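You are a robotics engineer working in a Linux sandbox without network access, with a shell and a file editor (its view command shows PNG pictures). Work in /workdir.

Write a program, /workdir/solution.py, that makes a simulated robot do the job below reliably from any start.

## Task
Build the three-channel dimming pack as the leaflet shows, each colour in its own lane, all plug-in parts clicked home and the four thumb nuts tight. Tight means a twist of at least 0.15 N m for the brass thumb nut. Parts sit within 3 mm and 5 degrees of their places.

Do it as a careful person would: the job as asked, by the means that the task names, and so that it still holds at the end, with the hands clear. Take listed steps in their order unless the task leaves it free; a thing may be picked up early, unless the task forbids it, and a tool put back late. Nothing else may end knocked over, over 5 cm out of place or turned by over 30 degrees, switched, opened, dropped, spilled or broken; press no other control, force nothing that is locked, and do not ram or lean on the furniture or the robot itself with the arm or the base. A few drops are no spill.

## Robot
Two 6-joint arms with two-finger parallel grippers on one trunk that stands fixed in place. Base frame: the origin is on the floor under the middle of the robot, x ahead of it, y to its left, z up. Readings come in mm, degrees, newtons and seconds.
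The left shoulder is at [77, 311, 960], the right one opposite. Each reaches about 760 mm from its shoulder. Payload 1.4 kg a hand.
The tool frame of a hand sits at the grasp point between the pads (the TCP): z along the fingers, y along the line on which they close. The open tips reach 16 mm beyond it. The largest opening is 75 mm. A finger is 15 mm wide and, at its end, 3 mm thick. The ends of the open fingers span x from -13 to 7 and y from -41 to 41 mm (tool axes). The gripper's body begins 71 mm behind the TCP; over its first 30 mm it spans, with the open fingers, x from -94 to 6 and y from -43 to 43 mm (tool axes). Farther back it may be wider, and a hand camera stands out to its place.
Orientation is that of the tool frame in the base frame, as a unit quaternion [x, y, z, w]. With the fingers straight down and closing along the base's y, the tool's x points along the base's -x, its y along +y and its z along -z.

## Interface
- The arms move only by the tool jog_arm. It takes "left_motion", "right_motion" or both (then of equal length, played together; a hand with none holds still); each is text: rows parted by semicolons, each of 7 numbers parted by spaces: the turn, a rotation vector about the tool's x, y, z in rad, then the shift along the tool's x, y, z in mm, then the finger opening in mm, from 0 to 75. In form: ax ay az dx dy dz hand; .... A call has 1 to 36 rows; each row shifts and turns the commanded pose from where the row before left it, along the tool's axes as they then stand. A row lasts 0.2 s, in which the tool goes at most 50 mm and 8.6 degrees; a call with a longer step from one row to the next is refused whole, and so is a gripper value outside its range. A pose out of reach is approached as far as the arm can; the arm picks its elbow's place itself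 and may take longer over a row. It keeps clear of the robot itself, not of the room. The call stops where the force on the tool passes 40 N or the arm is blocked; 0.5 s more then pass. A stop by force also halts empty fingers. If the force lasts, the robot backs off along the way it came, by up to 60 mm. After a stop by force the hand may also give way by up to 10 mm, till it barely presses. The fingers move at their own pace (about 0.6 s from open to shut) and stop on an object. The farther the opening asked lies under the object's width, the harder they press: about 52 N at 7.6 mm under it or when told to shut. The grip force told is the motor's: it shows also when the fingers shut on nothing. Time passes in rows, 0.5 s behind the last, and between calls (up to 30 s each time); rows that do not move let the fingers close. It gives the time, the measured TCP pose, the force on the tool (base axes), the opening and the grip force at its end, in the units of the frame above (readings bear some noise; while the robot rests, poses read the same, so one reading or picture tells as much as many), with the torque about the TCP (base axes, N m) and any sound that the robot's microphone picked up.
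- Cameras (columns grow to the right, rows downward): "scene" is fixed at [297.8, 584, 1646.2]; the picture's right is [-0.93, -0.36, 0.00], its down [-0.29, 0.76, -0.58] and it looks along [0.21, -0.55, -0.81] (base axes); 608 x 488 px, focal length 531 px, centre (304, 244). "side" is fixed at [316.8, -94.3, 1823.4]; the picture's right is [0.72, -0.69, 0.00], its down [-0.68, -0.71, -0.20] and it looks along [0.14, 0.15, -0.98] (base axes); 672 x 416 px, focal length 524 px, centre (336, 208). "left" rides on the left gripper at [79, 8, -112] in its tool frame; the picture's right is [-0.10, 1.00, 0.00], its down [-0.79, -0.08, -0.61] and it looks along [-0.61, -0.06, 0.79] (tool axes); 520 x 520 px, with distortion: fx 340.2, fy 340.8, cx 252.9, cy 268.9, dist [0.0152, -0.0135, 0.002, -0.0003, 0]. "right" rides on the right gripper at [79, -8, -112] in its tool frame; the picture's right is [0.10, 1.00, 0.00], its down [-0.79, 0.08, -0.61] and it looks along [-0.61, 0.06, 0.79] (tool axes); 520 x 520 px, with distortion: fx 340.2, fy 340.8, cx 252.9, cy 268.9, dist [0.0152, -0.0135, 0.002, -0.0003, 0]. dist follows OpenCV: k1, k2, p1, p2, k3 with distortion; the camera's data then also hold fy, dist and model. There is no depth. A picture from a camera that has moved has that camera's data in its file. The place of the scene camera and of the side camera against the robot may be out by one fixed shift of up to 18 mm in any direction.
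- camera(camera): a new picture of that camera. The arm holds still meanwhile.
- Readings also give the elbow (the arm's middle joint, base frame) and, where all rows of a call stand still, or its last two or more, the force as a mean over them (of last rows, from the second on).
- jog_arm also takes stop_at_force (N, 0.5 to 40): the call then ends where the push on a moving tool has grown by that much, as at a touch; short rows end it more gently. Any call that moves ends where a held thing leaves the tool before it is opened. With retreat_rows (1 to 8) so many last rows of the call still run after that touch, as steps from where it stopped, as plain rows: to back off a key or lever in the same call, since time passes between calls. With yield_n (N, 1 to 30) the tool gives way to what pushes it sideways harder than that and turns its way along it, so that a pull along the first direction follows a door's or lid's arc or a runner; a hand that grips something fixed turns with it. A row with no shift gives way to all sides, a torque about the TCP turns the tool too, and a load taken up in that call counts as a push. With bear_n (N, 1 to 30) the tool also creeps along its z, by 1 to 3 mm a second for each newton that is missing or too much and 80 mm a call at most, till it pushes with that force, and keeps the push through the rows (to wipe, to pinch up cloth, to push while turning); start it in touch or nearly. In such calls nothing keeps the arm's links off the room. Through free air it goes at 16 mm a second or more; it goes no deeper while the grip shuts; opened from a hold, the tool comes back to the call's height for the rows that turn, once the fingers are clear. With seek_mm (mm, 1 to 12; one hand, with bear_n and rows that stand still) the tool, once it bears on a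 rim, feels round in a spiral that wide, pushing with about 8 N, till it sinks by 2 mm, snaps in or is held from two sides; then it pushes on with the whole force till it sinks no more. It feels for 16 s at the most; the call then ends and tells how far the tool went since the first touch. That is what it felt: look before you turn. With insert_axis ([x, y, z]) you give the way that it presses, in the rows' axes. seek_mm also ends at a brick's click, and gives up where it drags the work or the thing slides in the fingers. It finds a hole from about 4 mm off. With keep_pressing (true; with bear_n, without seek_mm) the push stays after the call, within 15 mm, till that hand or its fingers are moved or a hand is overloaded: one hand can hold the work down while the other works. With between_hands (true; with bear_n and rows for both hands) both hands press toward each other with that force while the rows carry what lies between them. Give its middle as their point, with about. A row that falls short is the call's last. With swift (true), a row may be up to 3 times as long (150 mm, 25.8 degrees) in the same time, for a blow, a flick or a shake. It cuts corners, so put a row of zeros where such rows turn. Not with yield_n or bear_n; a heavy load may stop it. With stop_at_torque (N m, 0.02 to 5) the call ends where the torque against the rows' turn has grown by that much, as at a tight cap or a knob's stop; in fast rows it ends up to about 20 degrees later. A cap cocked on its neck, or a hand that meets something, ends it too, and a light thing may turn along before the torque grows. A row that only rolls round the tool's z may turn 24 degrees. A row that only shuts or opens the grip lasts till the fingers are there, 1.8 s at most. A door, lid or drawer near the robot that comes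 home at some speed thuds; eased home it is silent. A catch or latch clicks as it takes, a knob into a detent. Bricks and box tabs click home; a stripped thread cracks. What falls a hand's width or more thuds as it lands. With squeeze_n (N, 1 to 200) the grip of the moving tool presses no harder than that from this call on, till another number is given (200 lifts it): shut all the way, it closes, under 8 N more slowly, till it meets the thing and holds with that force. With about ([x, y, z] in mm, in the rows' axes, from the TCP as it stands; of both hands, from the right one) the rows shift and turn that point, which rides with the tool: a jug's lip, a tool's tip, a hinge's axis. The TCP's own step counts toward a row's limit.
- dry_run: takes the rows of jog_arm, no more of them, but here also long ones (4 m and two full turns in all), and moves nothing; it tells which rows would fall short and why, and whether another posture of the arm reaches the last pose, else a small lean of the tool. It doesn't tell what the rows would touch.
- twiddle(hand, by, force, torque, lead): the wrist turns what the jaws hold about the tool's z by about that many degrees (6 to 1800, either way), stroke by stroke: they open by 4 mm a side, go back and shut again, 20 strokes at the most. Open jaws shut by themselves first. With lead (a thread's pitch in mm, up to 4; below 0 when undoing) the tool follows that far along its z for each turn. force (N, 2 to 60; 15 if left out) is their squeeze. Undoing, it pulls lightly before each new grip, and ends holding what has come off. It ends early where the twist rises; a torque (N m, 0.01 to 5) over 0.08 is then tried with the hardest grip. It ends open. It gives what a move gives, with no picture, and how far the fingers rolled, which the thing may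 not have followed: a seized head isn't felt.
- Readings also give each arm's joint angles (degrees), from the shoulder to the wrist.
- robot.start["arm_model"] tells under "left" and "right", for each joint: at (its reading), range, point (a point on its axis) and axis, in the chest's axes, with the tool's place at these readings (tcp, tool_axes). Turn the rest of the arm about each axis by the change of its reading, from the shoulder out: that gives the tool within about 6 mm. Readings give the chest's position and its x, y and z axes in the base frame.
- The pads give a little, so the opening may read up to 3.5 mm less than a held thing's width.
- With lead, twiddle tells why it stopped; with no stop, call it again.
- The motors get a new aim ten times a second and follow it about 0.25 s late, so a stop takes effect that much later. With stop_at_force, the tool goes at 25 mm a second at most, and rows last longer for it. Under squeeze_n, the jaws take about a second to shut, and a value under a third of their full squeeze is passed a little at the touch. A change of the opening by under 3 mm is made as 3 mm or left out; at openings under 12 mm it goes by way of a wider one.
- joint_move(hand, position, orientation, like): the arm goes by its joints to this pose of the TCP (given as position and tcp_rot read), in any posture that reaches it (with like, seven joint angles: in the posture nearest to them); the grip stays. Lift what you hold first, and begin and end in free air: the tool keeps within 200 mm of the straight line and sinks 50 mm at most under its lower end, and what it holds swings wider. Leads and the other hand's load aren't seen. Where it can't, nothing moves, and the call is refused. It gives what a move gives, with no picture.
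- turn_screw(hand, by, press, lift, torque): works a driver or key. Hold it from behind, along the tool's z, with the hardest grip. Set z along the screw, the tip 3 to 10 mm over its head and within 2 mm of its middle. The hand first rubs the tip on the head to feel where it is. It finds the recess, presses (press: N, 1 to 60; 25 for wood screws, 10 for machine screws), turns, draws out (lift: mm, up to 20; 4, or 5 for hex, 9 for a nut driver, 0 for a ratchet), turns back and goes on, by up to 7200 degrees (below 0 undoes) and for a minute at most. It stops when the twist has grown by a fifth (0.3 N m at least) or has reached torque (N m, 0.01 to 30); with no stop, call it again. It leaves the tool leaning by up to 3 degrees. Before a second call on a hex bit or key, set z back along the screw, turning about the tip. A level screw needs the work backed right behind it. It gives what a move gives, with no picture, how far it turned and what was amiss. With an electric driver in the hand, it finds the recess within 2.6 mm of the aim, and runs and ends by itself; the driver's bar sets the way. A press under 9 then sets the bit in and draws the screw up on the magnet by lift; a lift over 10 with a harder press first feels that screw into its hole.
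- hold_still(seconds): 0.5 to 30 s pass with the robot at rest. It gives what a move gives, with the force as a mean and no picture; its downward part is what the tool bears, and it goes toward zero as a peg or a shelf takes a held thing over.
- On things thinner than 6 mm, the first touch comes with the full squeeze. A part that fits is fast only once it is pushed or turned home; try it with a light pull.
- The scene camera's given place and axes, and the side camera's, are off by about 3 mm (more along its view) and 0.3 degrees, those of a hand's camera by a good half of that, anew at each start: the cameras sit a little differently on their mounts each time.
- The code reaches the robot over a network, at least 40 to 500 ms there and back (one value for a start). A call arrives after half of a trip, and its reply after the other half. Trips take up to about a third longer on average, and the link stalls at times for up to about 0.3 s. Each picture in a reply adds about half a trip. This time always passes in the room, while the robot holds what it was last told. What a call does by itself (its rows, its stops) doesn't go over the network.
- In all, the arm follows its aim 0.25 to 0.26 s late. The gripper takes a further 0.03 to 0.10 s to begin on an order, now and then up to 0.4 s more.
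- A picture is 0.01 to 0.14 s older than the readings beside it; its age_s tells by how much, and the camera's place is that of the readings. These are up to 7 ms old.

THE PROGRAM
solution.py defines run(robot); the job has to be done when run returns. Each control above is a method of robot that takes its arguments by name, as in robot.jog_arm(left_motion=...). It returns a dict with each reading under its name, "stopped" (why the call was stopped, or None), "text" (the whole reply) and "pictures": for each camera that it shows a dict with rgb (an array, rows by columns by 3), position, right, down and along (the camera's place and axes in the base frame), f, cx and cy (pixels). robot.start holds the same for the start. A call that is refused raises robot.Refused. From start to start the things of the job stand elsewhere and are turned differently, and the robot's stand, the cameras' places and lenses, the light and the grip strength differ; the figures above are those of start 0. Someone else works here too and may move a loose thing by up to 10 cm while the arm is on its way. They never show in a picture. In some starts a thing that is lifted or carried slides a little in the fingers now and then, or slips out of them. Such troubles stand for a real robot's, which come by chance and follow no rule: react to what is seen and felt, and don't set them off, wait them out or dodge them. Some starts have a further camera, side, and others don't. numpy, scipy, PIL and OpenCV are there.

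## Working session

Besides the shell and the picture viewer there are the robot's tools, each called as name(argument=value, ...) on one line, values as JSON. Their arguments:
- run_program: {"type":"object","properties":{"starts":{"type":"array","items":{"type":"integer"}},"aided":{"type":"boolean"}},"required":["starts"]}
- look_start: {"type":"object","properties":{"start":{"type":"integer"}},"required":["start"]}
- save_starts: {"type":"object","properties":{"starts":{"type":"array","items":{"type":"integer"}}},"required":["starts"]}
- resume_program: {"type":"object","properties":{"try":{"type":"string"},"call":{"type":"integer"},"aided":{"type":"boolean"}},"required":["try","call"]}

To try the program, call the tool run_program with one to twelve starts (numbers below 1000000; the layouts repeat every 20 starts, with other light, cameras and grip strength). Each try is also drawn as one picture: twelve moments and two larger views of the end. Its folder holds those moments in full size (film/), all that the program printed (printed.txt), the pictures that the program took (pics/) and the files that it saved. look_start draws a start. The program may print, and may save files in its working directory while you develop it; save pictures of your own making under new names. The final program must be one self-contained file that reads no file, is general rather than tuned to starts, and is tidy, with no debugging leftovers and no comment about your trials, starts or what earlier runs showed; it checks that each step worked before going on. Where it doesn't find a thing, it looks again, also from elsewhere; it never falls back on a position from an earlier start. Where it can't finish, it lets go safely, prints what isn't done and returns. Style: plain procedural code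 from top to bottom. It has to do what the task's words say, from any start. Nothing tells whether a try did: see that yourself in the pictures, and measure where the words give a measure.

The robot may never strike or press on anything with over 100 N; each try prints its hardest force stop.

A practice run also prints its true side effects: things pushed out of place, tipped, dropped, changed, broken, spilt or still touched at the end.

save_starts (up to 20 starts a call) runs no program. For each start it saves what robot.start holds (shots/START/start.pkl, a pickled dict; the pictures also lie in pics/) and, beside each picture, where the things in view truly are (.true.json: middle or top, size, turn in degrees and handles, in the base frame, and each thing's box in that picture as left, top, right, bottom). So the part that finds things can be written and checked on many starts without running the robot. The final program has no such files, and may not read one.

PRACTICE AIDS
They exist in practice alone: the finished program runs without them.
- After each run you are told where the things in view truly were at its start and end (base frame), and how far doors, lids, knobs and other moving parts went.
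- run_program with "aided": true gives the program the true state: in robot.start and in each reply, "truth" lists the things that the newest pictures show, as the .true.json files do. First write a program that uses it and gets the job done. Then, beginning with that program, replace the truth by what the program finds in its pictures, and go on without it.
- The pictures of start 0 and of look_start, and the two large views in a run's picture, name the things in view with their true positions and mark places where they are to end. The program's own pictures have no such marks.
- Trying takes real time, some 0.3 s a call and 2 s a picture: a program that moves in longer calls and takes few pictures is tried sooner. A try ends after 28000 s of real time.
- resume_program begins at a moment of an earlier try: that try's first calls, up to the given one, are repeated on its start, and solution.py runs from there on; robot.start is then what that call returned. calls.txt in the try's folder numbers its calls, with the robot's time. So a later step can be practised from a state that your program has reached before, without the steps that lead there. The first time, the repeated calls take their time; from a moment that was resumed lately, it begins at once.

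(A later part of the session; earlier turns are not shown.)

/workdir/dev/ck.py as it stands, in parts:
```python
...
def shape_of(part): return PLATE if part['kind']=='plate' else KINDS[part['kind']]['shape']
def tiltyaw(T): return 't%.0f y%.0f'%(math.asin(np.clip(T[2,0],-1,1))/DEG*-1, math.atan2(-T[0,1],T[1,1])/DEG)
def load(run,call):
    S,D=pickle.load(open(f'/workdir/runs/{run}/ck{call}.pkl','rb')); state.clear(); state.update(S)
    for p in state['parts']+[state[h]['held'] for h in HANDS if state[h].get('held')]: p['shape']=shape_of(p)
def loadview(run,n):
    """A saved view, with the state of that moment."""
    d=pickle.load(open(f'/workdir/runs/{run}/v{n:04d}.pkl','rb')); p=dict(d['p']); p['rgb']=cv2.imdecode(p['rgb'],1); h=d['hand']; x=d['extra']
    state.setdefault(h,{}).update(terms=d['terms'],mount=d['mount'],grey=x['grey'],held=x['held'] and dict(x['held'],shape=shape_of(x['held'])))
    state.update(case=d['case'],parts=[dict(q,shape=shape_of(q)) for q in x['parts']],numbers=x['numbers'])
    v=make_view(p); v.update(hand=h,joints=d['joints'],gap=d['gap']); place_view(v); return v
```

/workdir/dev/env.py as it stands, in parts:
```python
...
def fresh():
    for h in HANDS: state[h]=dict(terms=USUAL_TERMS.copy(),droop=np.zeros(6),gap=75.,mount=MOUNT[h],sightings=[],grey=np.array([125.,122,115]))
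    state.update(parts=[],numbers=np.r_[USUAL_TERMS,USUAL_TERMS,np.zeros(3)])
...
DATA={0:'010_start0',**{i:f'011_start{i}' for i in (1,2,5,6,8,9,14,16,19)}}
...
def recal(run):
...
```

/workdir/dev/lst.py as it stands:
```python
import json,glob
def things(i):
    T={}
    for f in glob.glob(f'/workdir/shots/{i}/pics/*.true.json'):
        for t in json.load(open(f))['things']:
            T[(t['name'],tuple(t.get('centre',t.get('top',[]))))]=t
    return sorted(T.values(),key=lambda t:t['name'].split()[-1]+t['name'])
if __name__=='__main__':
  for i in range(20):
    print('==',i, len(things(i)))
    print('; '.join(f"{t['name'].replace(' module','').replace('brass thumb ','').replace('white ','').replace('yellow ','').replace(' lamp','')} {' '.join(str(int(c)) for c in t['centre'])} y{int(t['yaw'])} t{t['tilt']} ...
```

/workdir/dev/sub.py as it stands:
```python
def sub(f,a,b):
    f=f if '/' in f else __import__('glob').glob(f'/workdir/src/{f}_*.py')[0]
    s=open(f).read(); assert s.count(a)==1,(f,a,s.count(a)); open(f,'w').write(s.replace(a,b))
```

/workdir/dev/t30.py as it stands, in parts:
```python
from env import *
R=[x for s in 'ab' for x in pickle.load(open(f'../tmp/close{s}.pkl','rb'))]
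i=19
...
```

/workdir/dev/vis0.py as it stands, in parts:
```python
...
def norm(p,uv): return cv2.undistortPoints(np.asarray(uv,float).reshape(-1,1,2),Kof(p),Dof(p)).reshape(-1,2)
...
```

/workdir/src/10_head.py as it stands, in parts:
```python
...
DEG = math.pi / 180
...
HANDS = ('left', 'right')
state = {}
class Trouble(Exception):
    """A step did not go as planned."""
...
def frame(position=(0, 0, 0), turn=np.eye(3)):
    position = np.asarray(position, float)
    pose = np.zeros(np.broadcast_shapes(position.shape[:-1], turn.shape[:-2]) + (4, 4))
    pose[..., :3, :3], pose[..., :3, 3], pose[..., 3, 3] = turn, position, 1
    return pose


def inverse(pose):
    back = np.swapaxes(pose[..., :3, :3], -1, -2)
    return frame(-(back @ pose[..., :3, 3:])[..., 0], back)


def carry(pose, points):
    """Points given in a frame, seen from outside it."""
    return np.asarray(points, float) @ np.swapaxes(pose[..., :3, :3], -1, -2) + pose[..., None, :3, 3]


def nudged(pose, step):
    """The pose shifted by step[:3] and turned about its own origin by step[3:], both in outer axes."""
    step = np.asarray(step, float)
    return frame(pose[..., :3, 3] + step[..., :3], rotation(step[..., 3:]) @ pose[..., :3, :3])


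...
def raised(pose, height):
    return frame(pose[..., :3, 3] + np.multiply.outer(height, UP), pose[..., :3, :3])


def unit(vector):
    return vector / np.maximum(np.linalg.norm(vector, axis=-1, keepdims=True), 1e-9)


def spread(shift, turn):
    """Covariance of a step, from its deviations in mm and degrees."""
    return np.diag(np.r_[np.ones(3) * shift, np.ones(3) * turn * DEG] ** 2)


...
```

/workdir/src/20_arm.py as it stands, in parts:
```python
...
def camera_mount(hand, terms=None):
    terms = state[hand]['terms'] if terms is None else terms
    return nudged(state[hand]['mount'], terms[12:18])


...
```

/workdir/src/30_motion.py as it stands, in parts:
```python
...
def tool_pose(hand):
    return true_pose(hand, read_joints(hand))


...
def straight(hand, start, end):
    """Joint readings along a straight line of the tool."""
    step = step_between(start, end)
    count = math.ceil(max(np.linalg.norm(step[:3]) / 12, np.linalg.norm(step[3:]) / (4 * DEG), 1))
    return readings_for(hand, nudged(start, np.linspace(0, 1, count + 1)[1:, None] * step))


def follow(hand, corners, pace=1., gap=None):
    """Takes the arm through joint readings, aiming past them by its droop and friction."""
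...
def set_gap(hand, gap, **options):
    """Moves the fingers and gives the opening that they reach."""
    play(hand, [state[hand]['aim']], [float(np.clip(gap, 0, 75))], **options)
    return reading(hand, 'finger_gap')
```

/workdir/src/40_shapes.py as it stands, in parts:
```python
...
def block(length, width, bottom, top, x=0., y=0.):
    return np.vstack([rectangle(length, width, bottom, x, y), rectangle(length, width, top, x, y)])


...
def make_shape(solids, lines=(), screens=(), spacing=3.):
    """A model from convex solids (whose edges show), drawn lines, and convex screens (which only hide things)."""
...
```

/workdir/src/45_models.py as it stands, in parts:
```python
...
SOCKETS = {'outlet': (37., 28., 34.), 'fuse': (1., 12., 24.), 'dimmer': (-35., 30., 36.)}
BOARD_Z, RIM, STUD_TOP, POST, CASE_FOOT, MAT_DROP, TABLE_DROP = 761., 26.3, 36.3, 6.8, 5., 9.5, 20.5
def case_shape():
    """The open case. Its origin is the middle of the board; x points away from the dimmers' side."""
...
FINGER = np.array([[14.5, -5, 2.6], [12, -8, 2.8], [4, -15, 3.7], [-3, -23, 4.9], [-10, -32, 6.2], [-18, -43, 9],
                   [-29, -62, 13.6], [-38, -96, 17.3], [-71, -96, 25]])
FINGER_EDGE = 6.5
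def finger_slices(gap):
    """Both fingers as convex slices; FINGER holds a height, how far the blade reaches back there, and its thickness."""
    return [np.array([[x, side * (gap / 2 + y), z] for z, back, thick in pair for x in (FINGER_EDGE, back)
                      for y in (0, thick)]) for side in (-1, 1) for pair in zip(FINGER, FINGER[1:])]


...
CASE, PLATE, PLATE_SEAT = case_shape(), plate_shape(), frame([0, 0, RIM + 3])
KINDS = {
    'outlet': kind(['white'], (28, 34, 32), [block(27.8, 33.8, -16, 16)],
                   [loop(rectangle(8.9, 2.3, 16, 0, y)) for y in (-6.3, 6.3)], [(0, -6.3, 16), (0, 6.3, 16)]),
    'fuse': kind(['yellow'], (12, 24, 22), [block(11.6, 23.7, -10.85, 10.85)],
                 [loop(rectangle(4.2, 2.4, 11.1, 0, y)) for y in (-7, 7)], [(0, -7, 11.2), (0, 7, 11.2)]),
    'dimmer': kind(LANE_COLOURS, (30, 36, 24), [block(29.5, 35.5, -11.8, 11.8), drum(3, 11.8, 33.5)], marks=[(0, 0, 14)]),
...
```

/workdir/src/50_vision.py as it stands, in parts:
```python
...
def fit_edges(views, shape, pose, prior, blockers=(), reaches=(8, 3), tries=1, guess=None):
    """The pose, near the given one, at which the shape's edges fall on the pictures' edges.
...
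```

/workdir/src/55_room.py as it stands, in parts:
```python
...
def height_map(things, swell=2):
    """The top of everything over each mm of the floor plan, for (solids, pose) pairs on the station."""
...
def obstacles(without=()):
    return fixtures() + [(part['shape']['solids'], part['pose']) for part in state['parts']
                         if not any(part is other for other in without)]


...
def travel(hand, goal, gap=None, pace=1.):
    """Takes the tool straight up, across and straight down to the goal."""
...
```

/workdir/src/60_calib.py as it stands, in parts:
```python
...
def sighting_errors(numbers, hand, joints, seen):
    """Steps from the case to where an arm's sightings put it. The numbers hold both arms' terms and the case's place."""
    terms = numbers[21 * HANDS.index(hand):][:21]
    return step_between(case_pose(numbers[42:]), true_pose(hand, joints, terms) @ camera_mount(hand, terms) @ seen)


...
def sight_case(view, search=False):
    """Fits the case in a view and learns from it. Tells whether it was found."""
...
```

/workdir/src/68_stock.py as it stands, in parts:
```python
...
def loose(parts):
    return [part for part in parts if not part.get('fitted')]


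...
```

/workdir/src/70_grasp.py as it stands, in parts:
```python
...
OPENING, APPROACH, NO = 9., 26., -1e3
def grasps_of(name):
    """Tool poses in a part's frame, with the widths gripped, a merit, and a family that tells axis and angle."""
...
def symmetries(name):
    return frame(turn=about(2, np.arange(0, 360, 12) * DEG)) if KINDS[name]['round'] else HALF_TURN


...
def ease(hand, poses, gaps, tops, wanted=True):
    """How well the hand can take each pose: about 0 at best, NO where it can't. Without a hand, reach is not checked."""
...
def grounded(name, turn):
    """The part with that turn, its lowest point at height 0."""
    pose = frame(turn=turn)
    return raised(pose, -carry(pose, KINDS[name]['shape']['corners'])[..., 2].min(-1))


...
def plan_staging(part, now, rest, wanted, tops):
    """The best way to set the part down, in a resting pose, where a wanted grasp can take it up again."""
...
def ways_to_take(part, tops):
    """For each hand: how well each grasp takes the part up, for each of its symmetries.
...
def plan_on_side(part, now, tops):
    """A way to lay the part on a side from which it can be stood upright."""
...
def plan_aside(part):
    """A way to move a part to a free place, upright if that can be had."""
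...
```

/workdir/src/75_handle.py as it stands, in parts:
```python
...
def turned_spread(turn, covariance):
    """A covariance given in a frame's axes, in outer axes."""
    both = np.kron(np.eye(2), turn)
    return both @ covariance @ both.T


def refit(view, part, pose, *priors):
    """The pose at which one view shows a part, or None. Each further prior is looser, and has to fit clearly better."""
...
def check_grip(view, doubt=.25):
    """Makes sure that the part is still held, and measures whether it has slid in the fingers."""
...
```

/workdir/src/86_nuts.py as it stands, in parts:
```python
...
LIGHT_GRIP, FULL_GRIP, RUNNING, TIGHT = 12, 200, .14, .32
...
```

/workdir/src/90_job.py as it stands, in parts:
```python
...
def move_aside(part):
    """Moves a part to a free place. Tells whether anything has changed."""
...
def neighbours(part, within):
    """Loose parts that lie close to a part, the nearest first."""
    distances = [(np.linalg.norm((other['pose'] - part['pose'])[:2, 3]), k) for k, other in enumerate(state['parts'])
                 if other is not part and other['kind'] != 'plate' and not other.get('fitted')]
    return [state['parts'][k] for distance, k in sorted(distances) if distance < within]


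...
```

View /workdir/tmp/a.png

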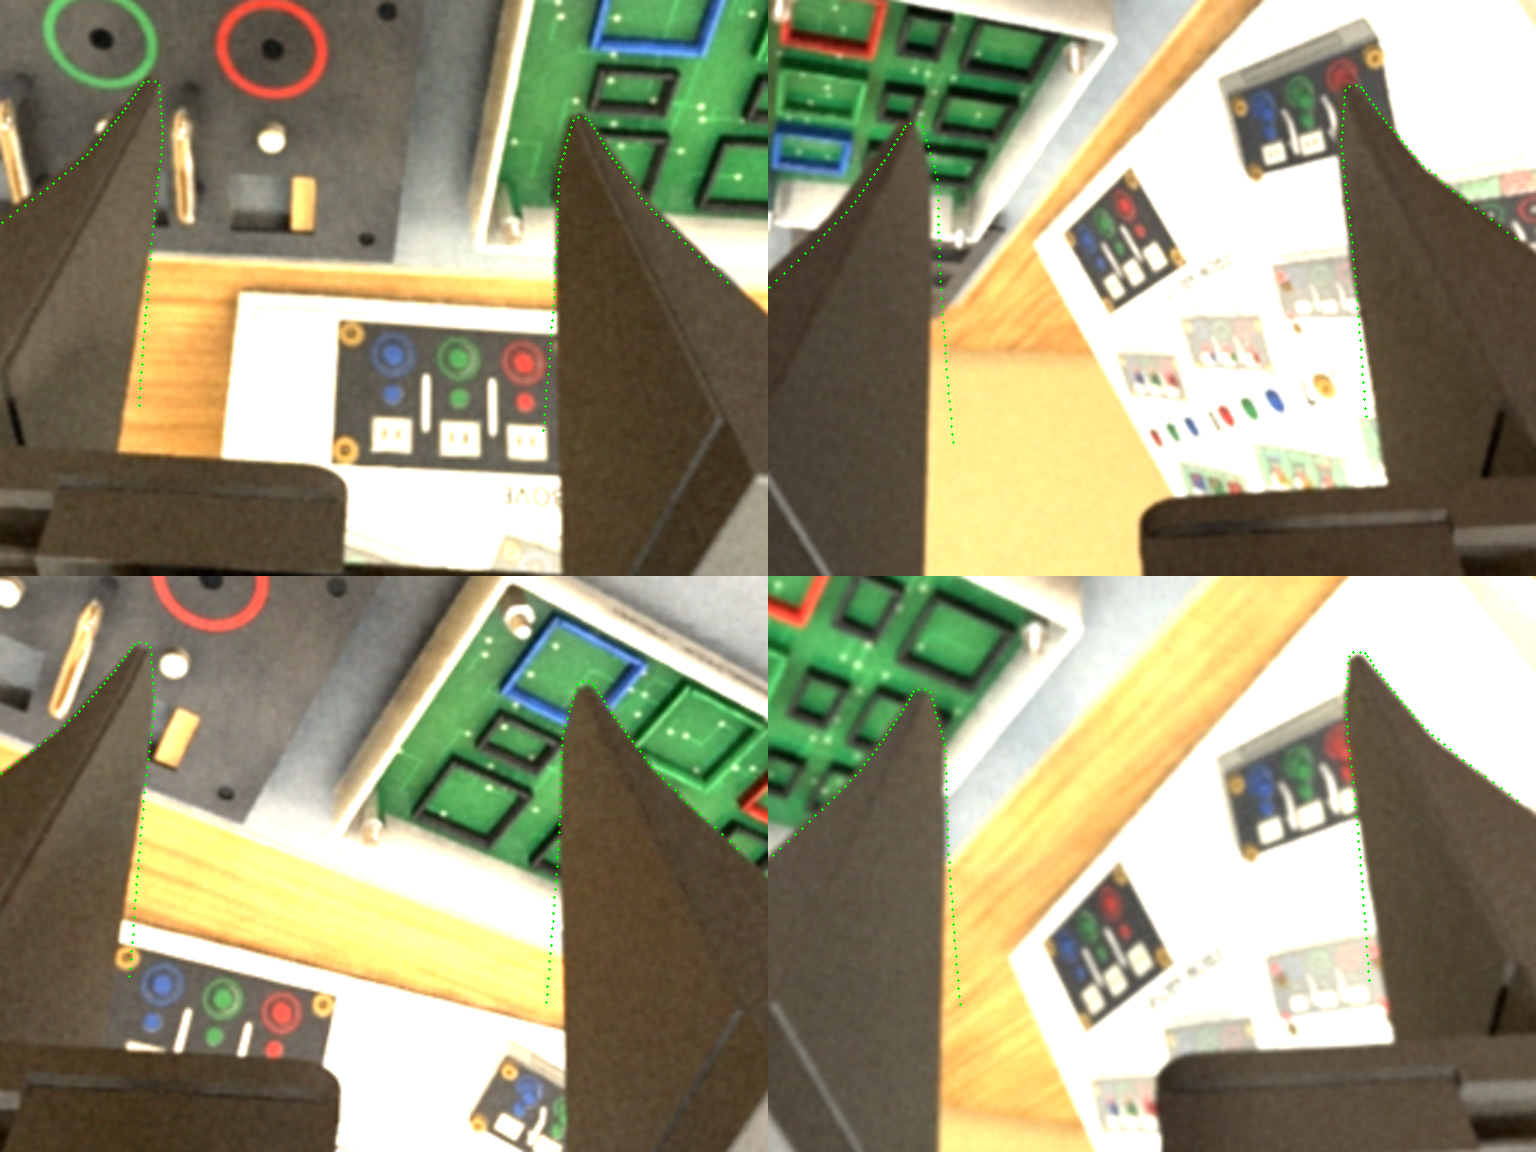

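```bash
cd /workdir/dev && cat > t34.py <<'E'
from ck import *
def fshape(gap):
    L=[]
    for s in (-1,1):
        L.append(np.array([[b,s*gap/2,z] for z,b,t in FINGER[:3]]))
        L.append(np.array([[FINGER_EDGE,s*(gap/2+t),z] for z,b,t in FINGER[:6]]))
        L.append(np.array([[FINGER[0,1],s*gap/2,14.5],[FINGER[0,1],s*(gap/2+2.6),14.5]]))
        L.append(np.array([[FINGER_EDGE,s*gap/2,14.5],[FINGER_EDGE,s*(gap/2+2.6),14.5]]))
    return make_shape([],L,finger_slices(gap),1.)
for run in ('035_start22','035_start21','033_start22','033_start21','028_start13','028_start19'):
  for hand in HANDS:
    V=[]
    for n in range(2,45):
        try: v=loadview(run,n)
        except Exception as e: continue
        if v['hand']==hand: V.append(v)
    out=[]
    for v in V:
        v['tool']=np.eye(4); v['camera']=camera_mount(hand,V and loadview(run,V and [k for k in range(44,22,-1) if pickle.load(open(f'../runs/{run}/v{k:04d}.pkl','rb'))['hand']==hand][0]) and state[hand]['terms']) if not out else cam; cam=v['camera']
        f=fit_edges([dict(v,hand=None)],fshape(75.),np.eye(4),spread(2,.1),(),(6,2.5),12); out.append(np.r_[f['pose'][:3,3],f['match'],f['count']])
    out=np.array(out); print(run,hand,np.median(out,0),out.std(0),'mount',state[hand]['terms'][12:15])
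E
python3 t34.py
```

```text
035_start22 left [  1.29  -1.07  -0.25   0.79 102.  ] [0.09 0.04 0.44 0.08 0.  ] mount [-0.3   0.52  1.34]
035_start22 right [  0.46  -0.11   1.59   0.83 102.  ] [0.05 0.03 0.14 0.09 0.  ] mount [ 1.27 -0.23 -1.8 ]
035_start21 left [  0.43  -0.15  -0.37   0.83 102.  ] [0.05 0.02 0.21 0.09 0.  ] mount [-0.27 -0.65 -0.57]
035_start21 right [  0.34  -0.18  -1.12   0.81 102.  ] [0.04 0.02 0.18 0.06 0.  ] mount [-3.16  1.19  0.35]
033_start22 left [  1.03  -0.77  -0.29   0.8  102.  ] [0.05 0.02 0.22 0.08 0.  ] mount [-0.58  0.75  1.31]
033_start22 right [  0.21  -0.05   1.68   0.83 102.  ] [0.04 0.02 0.21 0.07 0.  ] mount [ 1.12 -0.29 -1.7 ]
033_start21 left [  0.6   -0.27   0.5    0.82 102.  ] [0.06 0.02 0.24 0.09 0.  ] mount [-0.18 -0.9   0.28]
033_start21 right [  0.33  -0.48  -0.62   0.82 102.  ] [0.04 0.02 0.12 0.06 0.  ] mount [-3.09  0.86  0.84]
028_start13 left [  0.17  -0.49  -0.46   0.86 102.  ] [0.04 0.03 0.17 0.07 0.  ] mount [ 0.38 -0.51 -1.42]
028_start13 right [  0.55   0.    -1.97   0.83 102.  ] [0.04 0.03 0.23 0.07 0.  ] mount [-0.68 -1.31 -1.71]
028_start19 left [  0.37  -0.01   0.45   0.84 102.  ] [0.03 0.02 0.11 0.07 0.  ] mount [ 1.49 -0.62 -1.91]
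028_start19 right [  0.48  -0.07  -0.54   0.84 102.  ] [0.03 0.02 0.1  0.06 0.  ] mount [-0.02 -0.92 -0.06]
```

```bash
cd /workdir && awk -F'[[ ]' '$2>=724 && $2<=765' runs/035_start21/log.txt | cut -c1-170; echo; awk -F'[[ ]' '$2>=606 && $2<=650' runs/035_start22/log.txt | grep "^\[" | cut -c1-170; cd dev; cat > t35.py <<'E'
from ck import *
for run,ns in (('035_start21',(132,133,134,135,136)),('035_start22',(108,109,110,111,112))):
    for n in ns:
        v=loadview(run,n); print(run,n,state[v['hand']]['held']['grip'][:3,3])
E
python3 t35.py
```

```text
[724 c406 v130]   examined yellow fuse [-122.2  131.3    1.6] tilt 1 score 0.89 lead 0.12 marks 0.98 sunk -0.16 3 views
[724 c406 v130] plan yellow fuse [-122.2  131.3    1.6] tilt 1 score 0.89 lead 0.12 marks 0.98 sunk -0.16 ('right', 12.0, '0.9', 't0 y-10', 't-0 y89', True)
[732 c409 v131]     refit fuse [0.56 0.56] match 0.86 n 100 col 1.00 [ 1.49  1.59  0.9   0.99 -0.53  0.22]
[736 c411 v131]     creep [ 0.32  0.02  6.21  0.49 -0.17  0.13]
[742 c416 v131]     creep [ 1.6   1.58  5.53  0.44 -0.62 -0.21]
[744 c417 v131]     shut 11.1 for 12.0 53.1
[746 c419 v132]     refit fuse [0.34 0.33 0.21 0.2 ] match 0.79 n 56 col 1.00 [-0.95  0.12  3.36 -0.2  -0.97  0.03]
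[752 c422 v133]     refit fuse [0.25 0.25 0.17 0.17] match 0.76 n 56 col 1.00 [ 0.13 -0.18  0.23 -0.46 -0.02  0.  ]
[752 c422 v133]     case match 0.87 n 349 [ 1.02  2.59 -0.58 -0.15 -0.11  0.19]
[752 c422 v133]     line_up miss [ 0.48  0.37  1.53  0.2  -0.2  -0.17] off [-1.58 -3.19 12.42 -0.52  0.29 -0.01]
[755 c424 v134]     refit fuse [0.29 0.29 0.17 0.17] match 0.79 n 56 col 1.00 [-0.03 -0.13  0.29  0.07 -0.    0.01]
[755 c424 v134]     case match 0.87 n 416 [ 0.23  0.23 -0.19 -0.06 -0.03 -0.03]
[755 c424 v134]     line_up miss [-0.79  0.08 -0.21 -0.12  0.06  0.22] off [ 0.55 -0.41 10.5   0.1  -0.14 -0.19]
[762 c427 v135]     refit fuse [0.32 0.32 0.14 0.15] match 0.76 n 44 col 1.00 [-0.   -0.28  0.31 -0.23  0.02  0.01]
[762 c427 v135]     case match 0.86 n 391 [-0.05 -0.79 -0.84 -0.06  0.12 -0.15]
[762 c427 v135]   LANDED fuse [ 0.07 -0.4   3.99 -0.27 -0.11 -0.14]
[764 c428 v135]     press 12 J2 3.8 

[606 c342 v106]   examined yellow fuse [ 16.1 236.7   0.8] tilt 0 score 0.85 lead 0.12 marks 0.98 sunk 1.33 3 views
[606 c342 v106] plan yellow fuse [ 16.1 236.7   0.8] tilt 0 score 0.85 lead 0.12 marks 0.98 sunk 1.33 ('right', 12.0, '0.5', 't-8 y-70', 't-8 y88', True)
[614 c345 v107]     refit fuse [0.51 0.51] match 0.88 n 100 col 1.00 [-1.28  2.76  1.7   0.28 -0.37  0.88]
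[620 c349 v107]     creep [ 1.09  0.94  1.99 -0.03 -0.14 -0.24]
[626 c354 v107]     creep [ 1.25  0.74  2.86  0.29 -0.35  0.29]
[628 c355 v107]     shut 11.0 for 12.0 57.6
[629 c357 v108]     refit fuse [0.45 0.45 0.31 0.32] match 0.91 n 59 col 1.00 [-0.32  0.49  1.97  0.42  0.14  0.03]
[637 c360 v109]     refit fuse [0.38 0.38 0.26 0.26] match 0.88 n 59 col 1.00 [ 0.13 -0.14  0.33 -0.13 -0.07  0.04]
[637 c360 v109]     case match 0.88 n 546 [-0.39 -0.43  0.32  0.04  0.06 -0.11]
[637 c360 v109]     line_up miss [ 0.4   0.37  1.75  0.21 -0.39  0.04] off [-0.09 -0.1  11.52 -0.38  0.26  0.1 ]
[640 c362 v110]     refit fuse [0.4  0.4  0.28 0.28] match 0.91 n 59 col 1.00 [-0.02 -0.06  0.18  0.04 -0.05  0.03]
[640 c362 v110]     case match 0.88 n 545 [ 0.34  0.21  0.25  0.17 -0.12 -0.01]
[640 c362 v110]     line_up miss [-0.57 -0.33 -0.48  0.06  0.23 -0.07] off [ 0.29  0.07 10.88 -0.14 -0.1   0.1 ]
[647 c365 v111]     refit fuse [0.36 0.36 0.27 0.27] match 0.85 n 50 col 1.00 [ 0.   -0.18  0.21 -0.37 -0.    0.02]
[647 c365 v111]     case match 0.88 n 535 [ 0.11  0.6  -0.96  0.32  0.01 -0.  ]
[647 c365 v111]   LANDED fuse [ 0.15 -0.55  5.93 -0.58 -0.32  0.  ]
[649 c366 v111]     press 12 J2 3.6 
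035_start21 132 [-2.06  0.   11.04]
035_start21 133 [-1.13 -0.08  7.67]
035_start21 134 [-0.94 -0.21  7.44]
035_start21 135 [-0.81 -0.18  7.15]
035_start21 136 [-0.52 -0.19  6.85]
035_start22 108 [-1.52 -0.   13.62]
035_start22 109 [-0.69 -0.1  11.75]
035_start22 110 [-0.51 -0.24 11.44]
035_start22 111 [-0.43 -0.22 11.27]
035_start22 112 [-0.23 -0.23 11.08]
```

```bash
cd /workdir && for r in 035_start21 035_start22; do grep -B1 "shut" runs/$r/log.txt | grep creep | sed 's/.*creep \[//; s/\]//' | awk '{printf "(%.1f %.1f %.1f) ", $1,$2,$3}'; echo; echo; done; grep -c "" runs/035_start22/calls.txt; awk '{print $4}' runs/035_start22/calls.txt | sort | uniq -c; for r in 035_start21 035_start22; do grep -A2 "shut" runs/$r/log.txt | grep refit | sed 's/.*refit \([a-z]*\).*col [0-9.]* \[/\1 /; s/\]//' | awk '{printf "%s(%.1f %.1f %.1f) ", $1,$2,$3,$4}'; echo; echo; done
```

```text
(0.9 1.2 2.0) (0.4 0.3 -0.8) (-0.3 -0.2 0.3) (-0.2 -0.1 0.1) (0.2 -0.0 0.2) (0.3 -0.2 0.6) (0.5 -0.1 0.9) (0.1 0.5 0.6) (0.1 0.0 -0.9) (1.6 1.6 5.5) (1.4 -0.2 1.5) (-0.6 0.0 0.4) (-0.8 0.6 -0.1) (0.1 0.3 -0.3) (-0.4 -0.1 0.3) (0.1 -0.0 0.8) 

(0.7 -0.7 1.6) (0.3 0.6 -3.9) (0.1 0.2 0.6) (0.2 0.6 1.5) (0.6 0.3 1.0) (-0.2 0.1 0.7) (-0.3 0.4 0.2) (0.2 -0.1 0.4) (1.2 0.7 2.9) (-0.8 -0.6 -1.6) (0.3 -0.2 0.1) (0.8 -0.3 1.6) (-0.2 0.4 -0.1) (-0.3 -0.1 0.6) (-0.2 -0.2 -0.5) (-0.4 -0.5 -0.5) (-0.1 -0.6 -0.4) (-1.7 -0.5 -1.4) (0.2 0.3 0.0) (-0.9 -0.3 0.7) (0.2 0.0 -0.1) (-0.7 -0.2 0.2) (-0.2 0.2 0.0) (0.1 0.5 0.1) (0.1 0.1 -6.8) (-0.1 0.0 0.1) (-0.1 -0.1 0.5) (-0.6 -0.6 -2.8) (-0.1 0.2 0.4) (0.3 -0.0 -0.5) (-0.1 0.1 -0.6) (-0.1 -0.2 0.7) (0.0 -0.6 0.1) (-0.2 -0.0 0.2) (-0.1 -0.3 -0.4) (-0.3 -0.1 -0.6) 

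1700
    445 camera
   1243 jog_arm
     12 joint_move
outlet(-0.3 0.2 2.1) outlet(-0.1 -0.1 0.1) fuse(0.2 -0.0 -0.4) fuse(-0.0 0.1 -0.6) outlet(0.2 0.1 0.0) outlet(0.1 0.0 -0.1) outlet(-0.2 -0.4 -0.7) outlet(0.1 0.3 0.3) outlet(0.3 -0.1 0.1) outlet(-0.3 0.0 0.1) fuse(1.0 0.0 -1.5) fuse(0.5 2.7 4.4) fuse(0.3 -0.3 0.2) fuse(-0.5 -1.2 -1.2) fuse(0.1 -0.0 -0.2) fuse(-0.1 0.3 0.2) fuse(0.1 -0.3 -2.3) fuse(-0.1 -0.1 -0.1) fuse(-0.9 0.1 3.4) fuse(0.1 -0.2 0.2) fuse(-0.7 0.1 1.2) fuse(-0.3 0.3 0.1) dimmer(0.6 -0.0 0.2) dimmer(-0.0 0.1 -0.1) dimmer(-0.0 -0.0 0.8) dimmer(0.3 -0.4 -0.6) dimmer(0.2 0.2 -0.8) dimmer(-0.4 0.0 0.3) dimmer(-0.9 -0.7 1.0) dimmer(-0.3 0.0 -0.2) dimmer(0.8 0.1 -0.4) dimmer(-0.3 -0.0 0.3) 

dimmer(-1.0 -1.8 0.1) dimmer(-0.4 -0.4 -0.6) fuse(-0.0 0.7 -2.7) fuse(1.6 0.6 1.7) fuse(0.4 -1.2 -0.7) fuse(0.2 -0.0 -0.1) outlet(0.3 -0.1 0.8) outlet(-0.2 0.1 0.0) outlet(-0.5 -1.1 1.6) outlet(-0.2 0.3 0.1) outlet(-0.3 0.2 -1.0) outlet(0.1 -0.2 0.2) outlet(1.0 -0.8 0.5) outlet(-0.2 0.0 -2.5) outlet(0.2 -0.1 0.0) outlet(0.0 -0.1 0.2) fuse(-0.3 0.5 2.0) fuse(0.1 -0.1 0.3) fuse(-0.3 0.8 0.2) fuse(0.1 -0.2 0.2) fuse(0.7 -1.5 -2.4) fuse(-0.2 0.8 -0.1) fuse(-0.1 1.6 -0.5) fuse(0.0 0.3 -0.0) fuse(-0.2 -0.1 -1.0) fuse(0.1 -0.3 0.2) fuse(1.1 -1.1 -1.4) fuse(0.2 0.0 -0.1) fuse(1.3 -1.8 -3.0) fuse(-0.5 4.3 0.6) fuse(0.8 -0.0 -1.2) fuse(0.0 -0.3 0.4) dimmer(-1.1 0.1 0.1) dimmer(0.0 0.4 -0.5) dimmer(0.1 -0.9 -0.1) dimmer(-0.3 0.1 0.3) dimmer(-0.8 1.0 0.1) dimmer(0.1 -0.3 0.2) dimmer(-0.7 -1.3 0.6) dimmer(-0.3 -0.1 -0.2) dimmer(-0.2 0.2 0.2) dimmer(-0.3 -0.1 0.5) [1648(0.0 0.0 0.0) [1654(0.0 0.0 0.0) nut(-0.7 1.5 -0.6) nut(0.0 -0.1 0.1) nut(0.1 -0.1 1.7) nut(-0.0 -0.2 0.1) nut(0.3 -1.3 1.0) nut(-0.1 0.4 -0.1) nut(1.2 0.7 -1.3) nut(-0.2 0.0 -0.0) nut(-1.1 1.1 -2.1) nut(-3.7 -3.3 0.8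) lens(0.0 -0.2 0.4) lens(0.1 0.1 0.1) lens(-0.1 0.7 0.5) lens(-0.1 0.1 0.1) lens(-0.1 -0.4 0.8) lens(-0.2 0.3 -0.2) lens(-0.2 -0.4 1.1) lens(0.2 -0.0 0.3) lens(-0.1 0.0 0.3) lens(-1.8 -0.1 3.4) knob(0.9 1.6 -1.2) knob(-0.1 0.1 -0.0) knob(0.1 0.2 -0.1) knob(-0.0 0.1 -0.2) knob(0.1 -0.4 -0.9) knob(0.1 0.0 -0.3) 
```

```bash
cd /workdir/dev && python3 - <<'E'
from sub import sub
# --- fingers in the calibration
sub('45','''def plate_shape():''','''def fingertips_shape():
    """The outlines of the wide open fingers' ends."""
    lines = []
    for side in (-1, 1):
        back = np.array([[x, side * 37.5, z] for z, x, _ in FINGER[:3]])
        front = np.array([[FINGER_EDGE, side * (37.5 + thick), z] for z, _, thick in FINGER[:6]])
        across = np.array([0, side * FINGER[0, 2], 0])
        lines += [back, front, np.array([back[0], back[0] + across]), np.array([front[0] - across, front[0]])]
    return make_shape([], lines, finger_slices(75.), 1.)


def plate_shape():''')
sub('45',"CASE, PLATE, PLATE_SEAT = case_shape(), plate_shape(), frame([0, 0, RIM + 3])","CASE, PLATE, FINGERTIPS, PLATE_SEAT = case_shape(), plate_shape(), fingertips_shape(), frame([0, 0, RIM + 3])")
sub('60','''                errors.append((weights @ sighting_errors(start + scaled * spreads, hand, joints, seen)[..., None]).ravel())
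''','''                errors.append((weights @ sighting_errors(numbers, hand, joints, seen)[..., None]).ravel())
            if state[hand]['tips']:
                mount = camera_mount(hand, numbers[21 * HANDS.index(hand):])
                errors.append((carry(mount, [np.median(state[hand]['tips'], 0)])[0] - TIPS_SEEM) / [.25, .25, .45])
''')
sub('60',"        errors = [scaled]\n","        errors, numbers = [scaled], start + scaled * spreads\n")
sub('60',"PLAY = np.array([.06, .05, .05, .1, .12, .13]) * DEG\n","PLAY = np.array([.06, .05, .05, .1, .12, .13]) * DEG\nTIPS_SEEM = np.array([.45, 0., 0.])\n")
sub('60','''def guess_case(view):''','''def sight_fingers(view):
    """Notes where the camera sees its own open fingers, which ties its mount to the TCP."""
    fit = fit_edges([dict(view, hand=None)], FINGERTIPS, view['tool'], spread(2.5, .1), (), (10, 4, 2.5), 24)
    if fit['match'] > .65:
        state[view['hand']]['tips'].append(carry(inverse(view['camera']), [fit['pose'][:3, 3]])[0])


def guess_case(view):''')
sub('60','''        if view and not (state[hand]['sightings'] and sight_case(view)):
            sight_case(view, search=True)
        if view:
''','''        if view:
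            sight_fingers(view)
            if not (state[hand]['sightings'] and sight_case(view)):
                sight_case(view, search=True)
''')
sub('60',"mount=mount, sightings=[])","mount=mount, sightings=[], tips=[])")
sub('60',"slant * DEG, distance)\n        if view:","slant * DEG, distance, 75.)\n        if view:")
# --- follow / creep
sub('30','''def follow(hand, corners, pace=1., gap=None):
    """Takes the arm through joint readings, aiming past them by its droop and friction."""''','''def follow(hand, corners, pace=1., gap=None, learn=.4):
    """Takes the arm through joint readings, aiming past them by its friction and by the droop that it has learned."""''')
sub('30',"arm['droop'] + .4 * np.clip(miss","arm['droop'] + learn * np.clip(miss")
sub('75','''    if np.linalg.norm(tool_pose(hand)[:3, 3] - goal[:3, 3]) > 4:
        follow(hand, straight(hand, tool_pose(hand), goal), pace)
''','''    for _ in range(3):
        if np.linalg.norm(tool_pose(hand)[:3, 3] - goal[:3, 3]) > 3:
            follow(hand, straight(hand, tool_pose(hand), goal), pace, learn=.7)
''')
# --- grip check without drift in depth
sub('75','''def check_grip(view, doubt=.25):
    """Makes sure that the part is still held, and measures whether it has slid in the fingers."""
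    part, turn = state[view['hand']]['held'], view['tool'][:3, :3]
    if abs(view['gap'] - part['gap']) > 3:
        raise Trouble(f'the {part["kind"]} has slipped')
    steady = turned_spread(turn, spread(doubt, (.1, 2 * doubt, .1)))
    slid = turned_spread(turn, spread((1.5, doubt, 1.5), (.1, 6, .1))) + spread((0, 0, 3), 0)
    pose = refit(view, part, view['tool'] @ part['grip'], steady, slid)
    if pose is not None:
        part['grip'] = inverse(view['tool']) @ pose
''','''def check_grip(view, doubt=.25):
    """Makes sure that the part is still held, and measures whether it has slid in the fingers.

    One view tells little about depth, so a change along the line of sight counts only together with one across it.
    """
    part, turn = state[view['hand']]['held'], view['tool'][:3, :3]
    if abs(view['gap'] - part['gap']) > 3:
        raise Trouble(f'the {part["kind"]} has slipped')
    steady = turned_spread(turn, spread(doubt, (.1, 2 * doubt, .1)))
    slid = turned_spread(turn, spread((1.5, doubt, 1.5), (.1, 6, .1))) + spread((0, 0, 3), 0)
    before = view['tool'] @ part['grip']
    pose = refit(view, part, before, steady, slid)
    if pose is not None:
        shift, sight = (pose - before)[:3, 3], unit((before - view['camera'])[:3, 3])
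        depth = shift @ sight * sight
        trusted = 1 if np.linalg.norm(shift - depth) > 1.5 else .5 if doubt > .5 else 0
        part['grip'] = inverse(view['tool']) @ frame((trusted - 1) * depth) @ pose
''')
sub('75',"""    travel(hand, raised(part['pose'] @ hold, APPROACH), min(plan['width'] + OPENING, 75.))
""","""    askew = plan.get('askew', 0)
    travel(hand, raised(part['pose'] @ hold, APPROACH), min(plan['width'] + OPENING + askew, 75.))
""")
sub('75',"""    gap = set_gap(hand, 0)
""","""    gap = set_gap(hand, 0, squeeze_n=LIGHT_GRIP if askew else FULL_GRIP)
""")
sub('75',"gap - plan['width'] < 2.5:","gap - plan['width'] < 2.5 + askew:")
sub('75',"RUN_UP = 18.\n","RUN_UP, LIGHT_GRIP, FULL_GRIP = 18., 12, 200\n")
sub('86',"LIGHT_GRIP, FULL_GRIP, RUNNING, TIGHT = 12, 200, .14, .32","RUNNING, TIGHT = .14, .32")
# --- rough grasps
sub('70','''def ways_to_take(part, tops):''','''def ways_to_take(name, pose, tops):''')
sub('70',"grasps, turns = grasps_of(part['kind']), symmetries(part['kind'])[:, None]\n    whim","grasps, turns = grasps_of(name), symmetries(name)[:, None]\n    whim")
sub('70',"ease(hand, part['pose'] @ turns @ grasps['poses']","ease(hand, pose @ turns @ grasps['poses']")
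sub('70',"    now = ways_to_take(part, tops)\n","    now = ways_to_take(name, part['pose'], tops)\n")
sub('70','''    """A way to move a part to a free place, upright if that can be had."""
    name, tops = part['kind'], height_map(obstacles([part]))
    now, steep = ways_to_take(part, tops), grasps_of(name)['poses'][:, 2, 2] < -.99
    return (plan_staging(part, now, grounded(name, np.eye(3)), dict.fromkeys(HANDS, np.where(steep, 0, NO)), tops)
            or plan_on_side(part, now, tops)
            or plan_staging(part, now, grounded(name, part['pose'][:3, :3]), dict.fromkeys(HANDS, 0. * steep), tops))
''','''    """A way to move a part to a free place, upright if that can be had.

    Where no grasp fits, the part is taken farther from the robot than its middle, or askew so that the closing
    fingers turn it.
    """
    name, tops = part['kind'], height_map(obstacles([part]))
    steep = grasps_of(name)['poses'][:, 2, 2] < -.99
    twists = (0,) if KINDS[name]['round'] else (0, 15, -15, 30, -30)
    for shift, twist in sorted(itertools.product((0, 3, 6, 9), twists), key=lambda way: 4 * way[0] + abs(way[1])):
        turned = nudged(part['pose'], [0, 0, 0, 0, 0, twist * DEG])
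        now = ways_to_take(name, frame([shift, 0, 0]) @ turned, tops)
        if max(scores.max() for scores in now.values()) < NO / 2:
            continue
        plan = (plan_staging(part, now, grounded(name, np.eye(3)), dict.fromkeys(HANDS, np.where(steep, 0, NO)), tops)
                or plan_on_side(part, now, tops)
                or plan_staging(part, now, grounded(name, turned[:3, :3]), dict.fromkeys(HANDS, 0. * steep), tops))
        if plan:
            held = turned @ plan['turned']
            return dict(plan, turned=inverse(part['pose']) @ held, grasp=frame(shift * held[0, :3]) @ plan['grasp'],
                        askew=shift + abs(twist) * KINDS[name]['size'].max() * DEG)
''')
sub('70',"grasps['widths'] + 5, tops, on_axis","grasps['widths'] + 5, tops + 2 * (name in SOCKETS), on_axis")
sub('90','''        if not plan:
            part.update(examined=False, blocked=part.get('blocked', 0) + 1)
            any(move_aside(other) for other in neighbours(part, 75))
            continue
''','''        if not plan:
            part['blocked'] = part.get('blocked', 0) + 1
            if not any(move_aside(other) for other in [part, *neighbours(part, 75)][::-1 if part['blocked'] > 1 else 1]):
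                part['examined'] = False
                break
            continue
''')
E
cat > t36.py <<'E'
from ck import *
def desc(p,plan):
    if not plan: return ' NONE'
    return f" | {plan['hand'][0]} w{plan['width']:.0f} {plan['score']:.1f} askew {plan.get('askew',0):.1f} {tiltyaw(p['pose']@plan['turned']@plan['grasp'])} > {tiltyaw(plan.get('seat',plan.get('release'))@plan['grasp'])} {plan['rest'][:3,3].round()} up {plan['rest'][2,2]:.1f}"
load('035_start21',747)
for p in loose(state['parts']):
    if p['pose'][0,3]<270: t=time.time(); print(p['kind'],p['pose'][:3,3],desc(p,plan_aside(p)),time.time()-t)
E
python3 t36.py; cat > t37.py <<'E'
from env import *
exec(open('t36.py').read().split("load(")[0].replace('from ck import *',''))
def tiltyaw(T): return 't%.0f y%.0f'%(math.asin(np.clip(T[2,0],-1,1))/DEG*-1, math.atan2(-T[0,1],T[1,1])/DEG)
R=[x for s in 'ab' for x in pickle.load(open(f'../tmp/close{s}.pkl','rb'))]
for i in (19,9,5,16):
    for h in HANDS: state[h]['tips']=[]
    recal(DATA[i]); state.update(station=state['case'],rack=[block(132,232,-20,0,27,-262)],reserved=[],setbacks=0)
    state['parts']=[dict(r,shape=shape_of(r)) for j,k,r in R if j==i]
    for p in state['parts']:
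        if not 270<p['pose'][0,3]<680: t=time.time(); print(i,p['kind'],p['pose'][:3,3],desc(p,plan_aside(p)),'%.1f s'%(time.time()-t))
E
sed -i "s/sightings=\[\],grey/sightings=[],tips=[],grey/" env.py; python3 t37.py
```

```text
nut [247.22 168.2  748.02]  | l w24 3.6 askew 0.0 t-16 y0 > t-16 y40 [295. 130. 760.] up 1.0 1.1702373027801514
nut [229.7  230.61 744.92]  | l w24 -0.5 askew 0.0 t-24 y10 > t54 y-60 [348. 269. 763.] up 0.0 1.3984026908874512
dimmer [237.66 313.7  761.95]  | l w36 1.8 askew 9.4 t-21 y-58 > t-22 y100 [297. 326. 766.] up 0.0 1.8430469036102295
19 fuse [227.21 399.12 750.54]  | l w24 2.1 askew 0.0 t-4 y-55 > t52 y60 [336. 271. 762.] up 1.0 0.3 s
19 fuse [242.15  11.72 757.46]  | r w24 0.2 askew 0.0 t-10 y13 > t-10 y-60 [257. -64. 757.] up 0.0 1.0 s
19 fuse [256.48  76.46 756.63]  | r w24 0.2 askew 0.0 t-2 y28 > t-2 y80 [284.  76. 757.] up 0.0 1.1 s
19 lens [ 247.39 -222.58  757.94]  | r w17 2.0 askew 0.0 t-12 y-10 > t-9 y60 [ 257. -232.  756.] up 1.0 1.2 s
19 nut [183.44 330.93 748.69]  NONE 2.2 s
19 nut [224.06 125.41 757.55]  | r w24 3.2 askew 0.0 t-4 y-45 > t-8 y-20 [284. 132. 760.] up 1.0 1.0 s
19 nut [205.79 199.82 758.08]  | l w24 3.3 askew 0.0 t-8 y10 > t-8 y60 [284. 188. 760.] up 1.0 0.8 s
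9 dimmer [217.6  282.71 762.23]  | l w30 1.0 askew 0.0 t-9 y17 > t50 y-90 [302. 232. 769.] up 0.0 1.8 s
9 nut [231.24 138.86 749.76]  | l w24 2.0 askew 0.0 t-14 y-5 > t26 y-120 [277. 120. 763.] up 0.0 1.2 s
5 fuse [250.08 223.89 756.32]  | l w24 -0.7 askew 0.0 t-22 y-93 > t56 y-80 [281. 232. 762.] up 1.0 0.2 s
5 nut [252.16 119.39 757.8 ]  | l w24 3.6 askew 0.0 t-9 y45 > t-8 y40 [281. 148. 760.] up 1.0 1.1 s
5 nut [258.85  29.74 753.25]  | l w24 2.3 askew 0.0 t-12 y19 > t-8 y40 [281.  36. 760.] up 1.0 0.9 s
16 outlet [703.4  357.83 753.06]  | l w34 1.6 askew 0.0 t40 y2 > t38 y60 [453. 305. 765.] up 0.0 1.2 s
```

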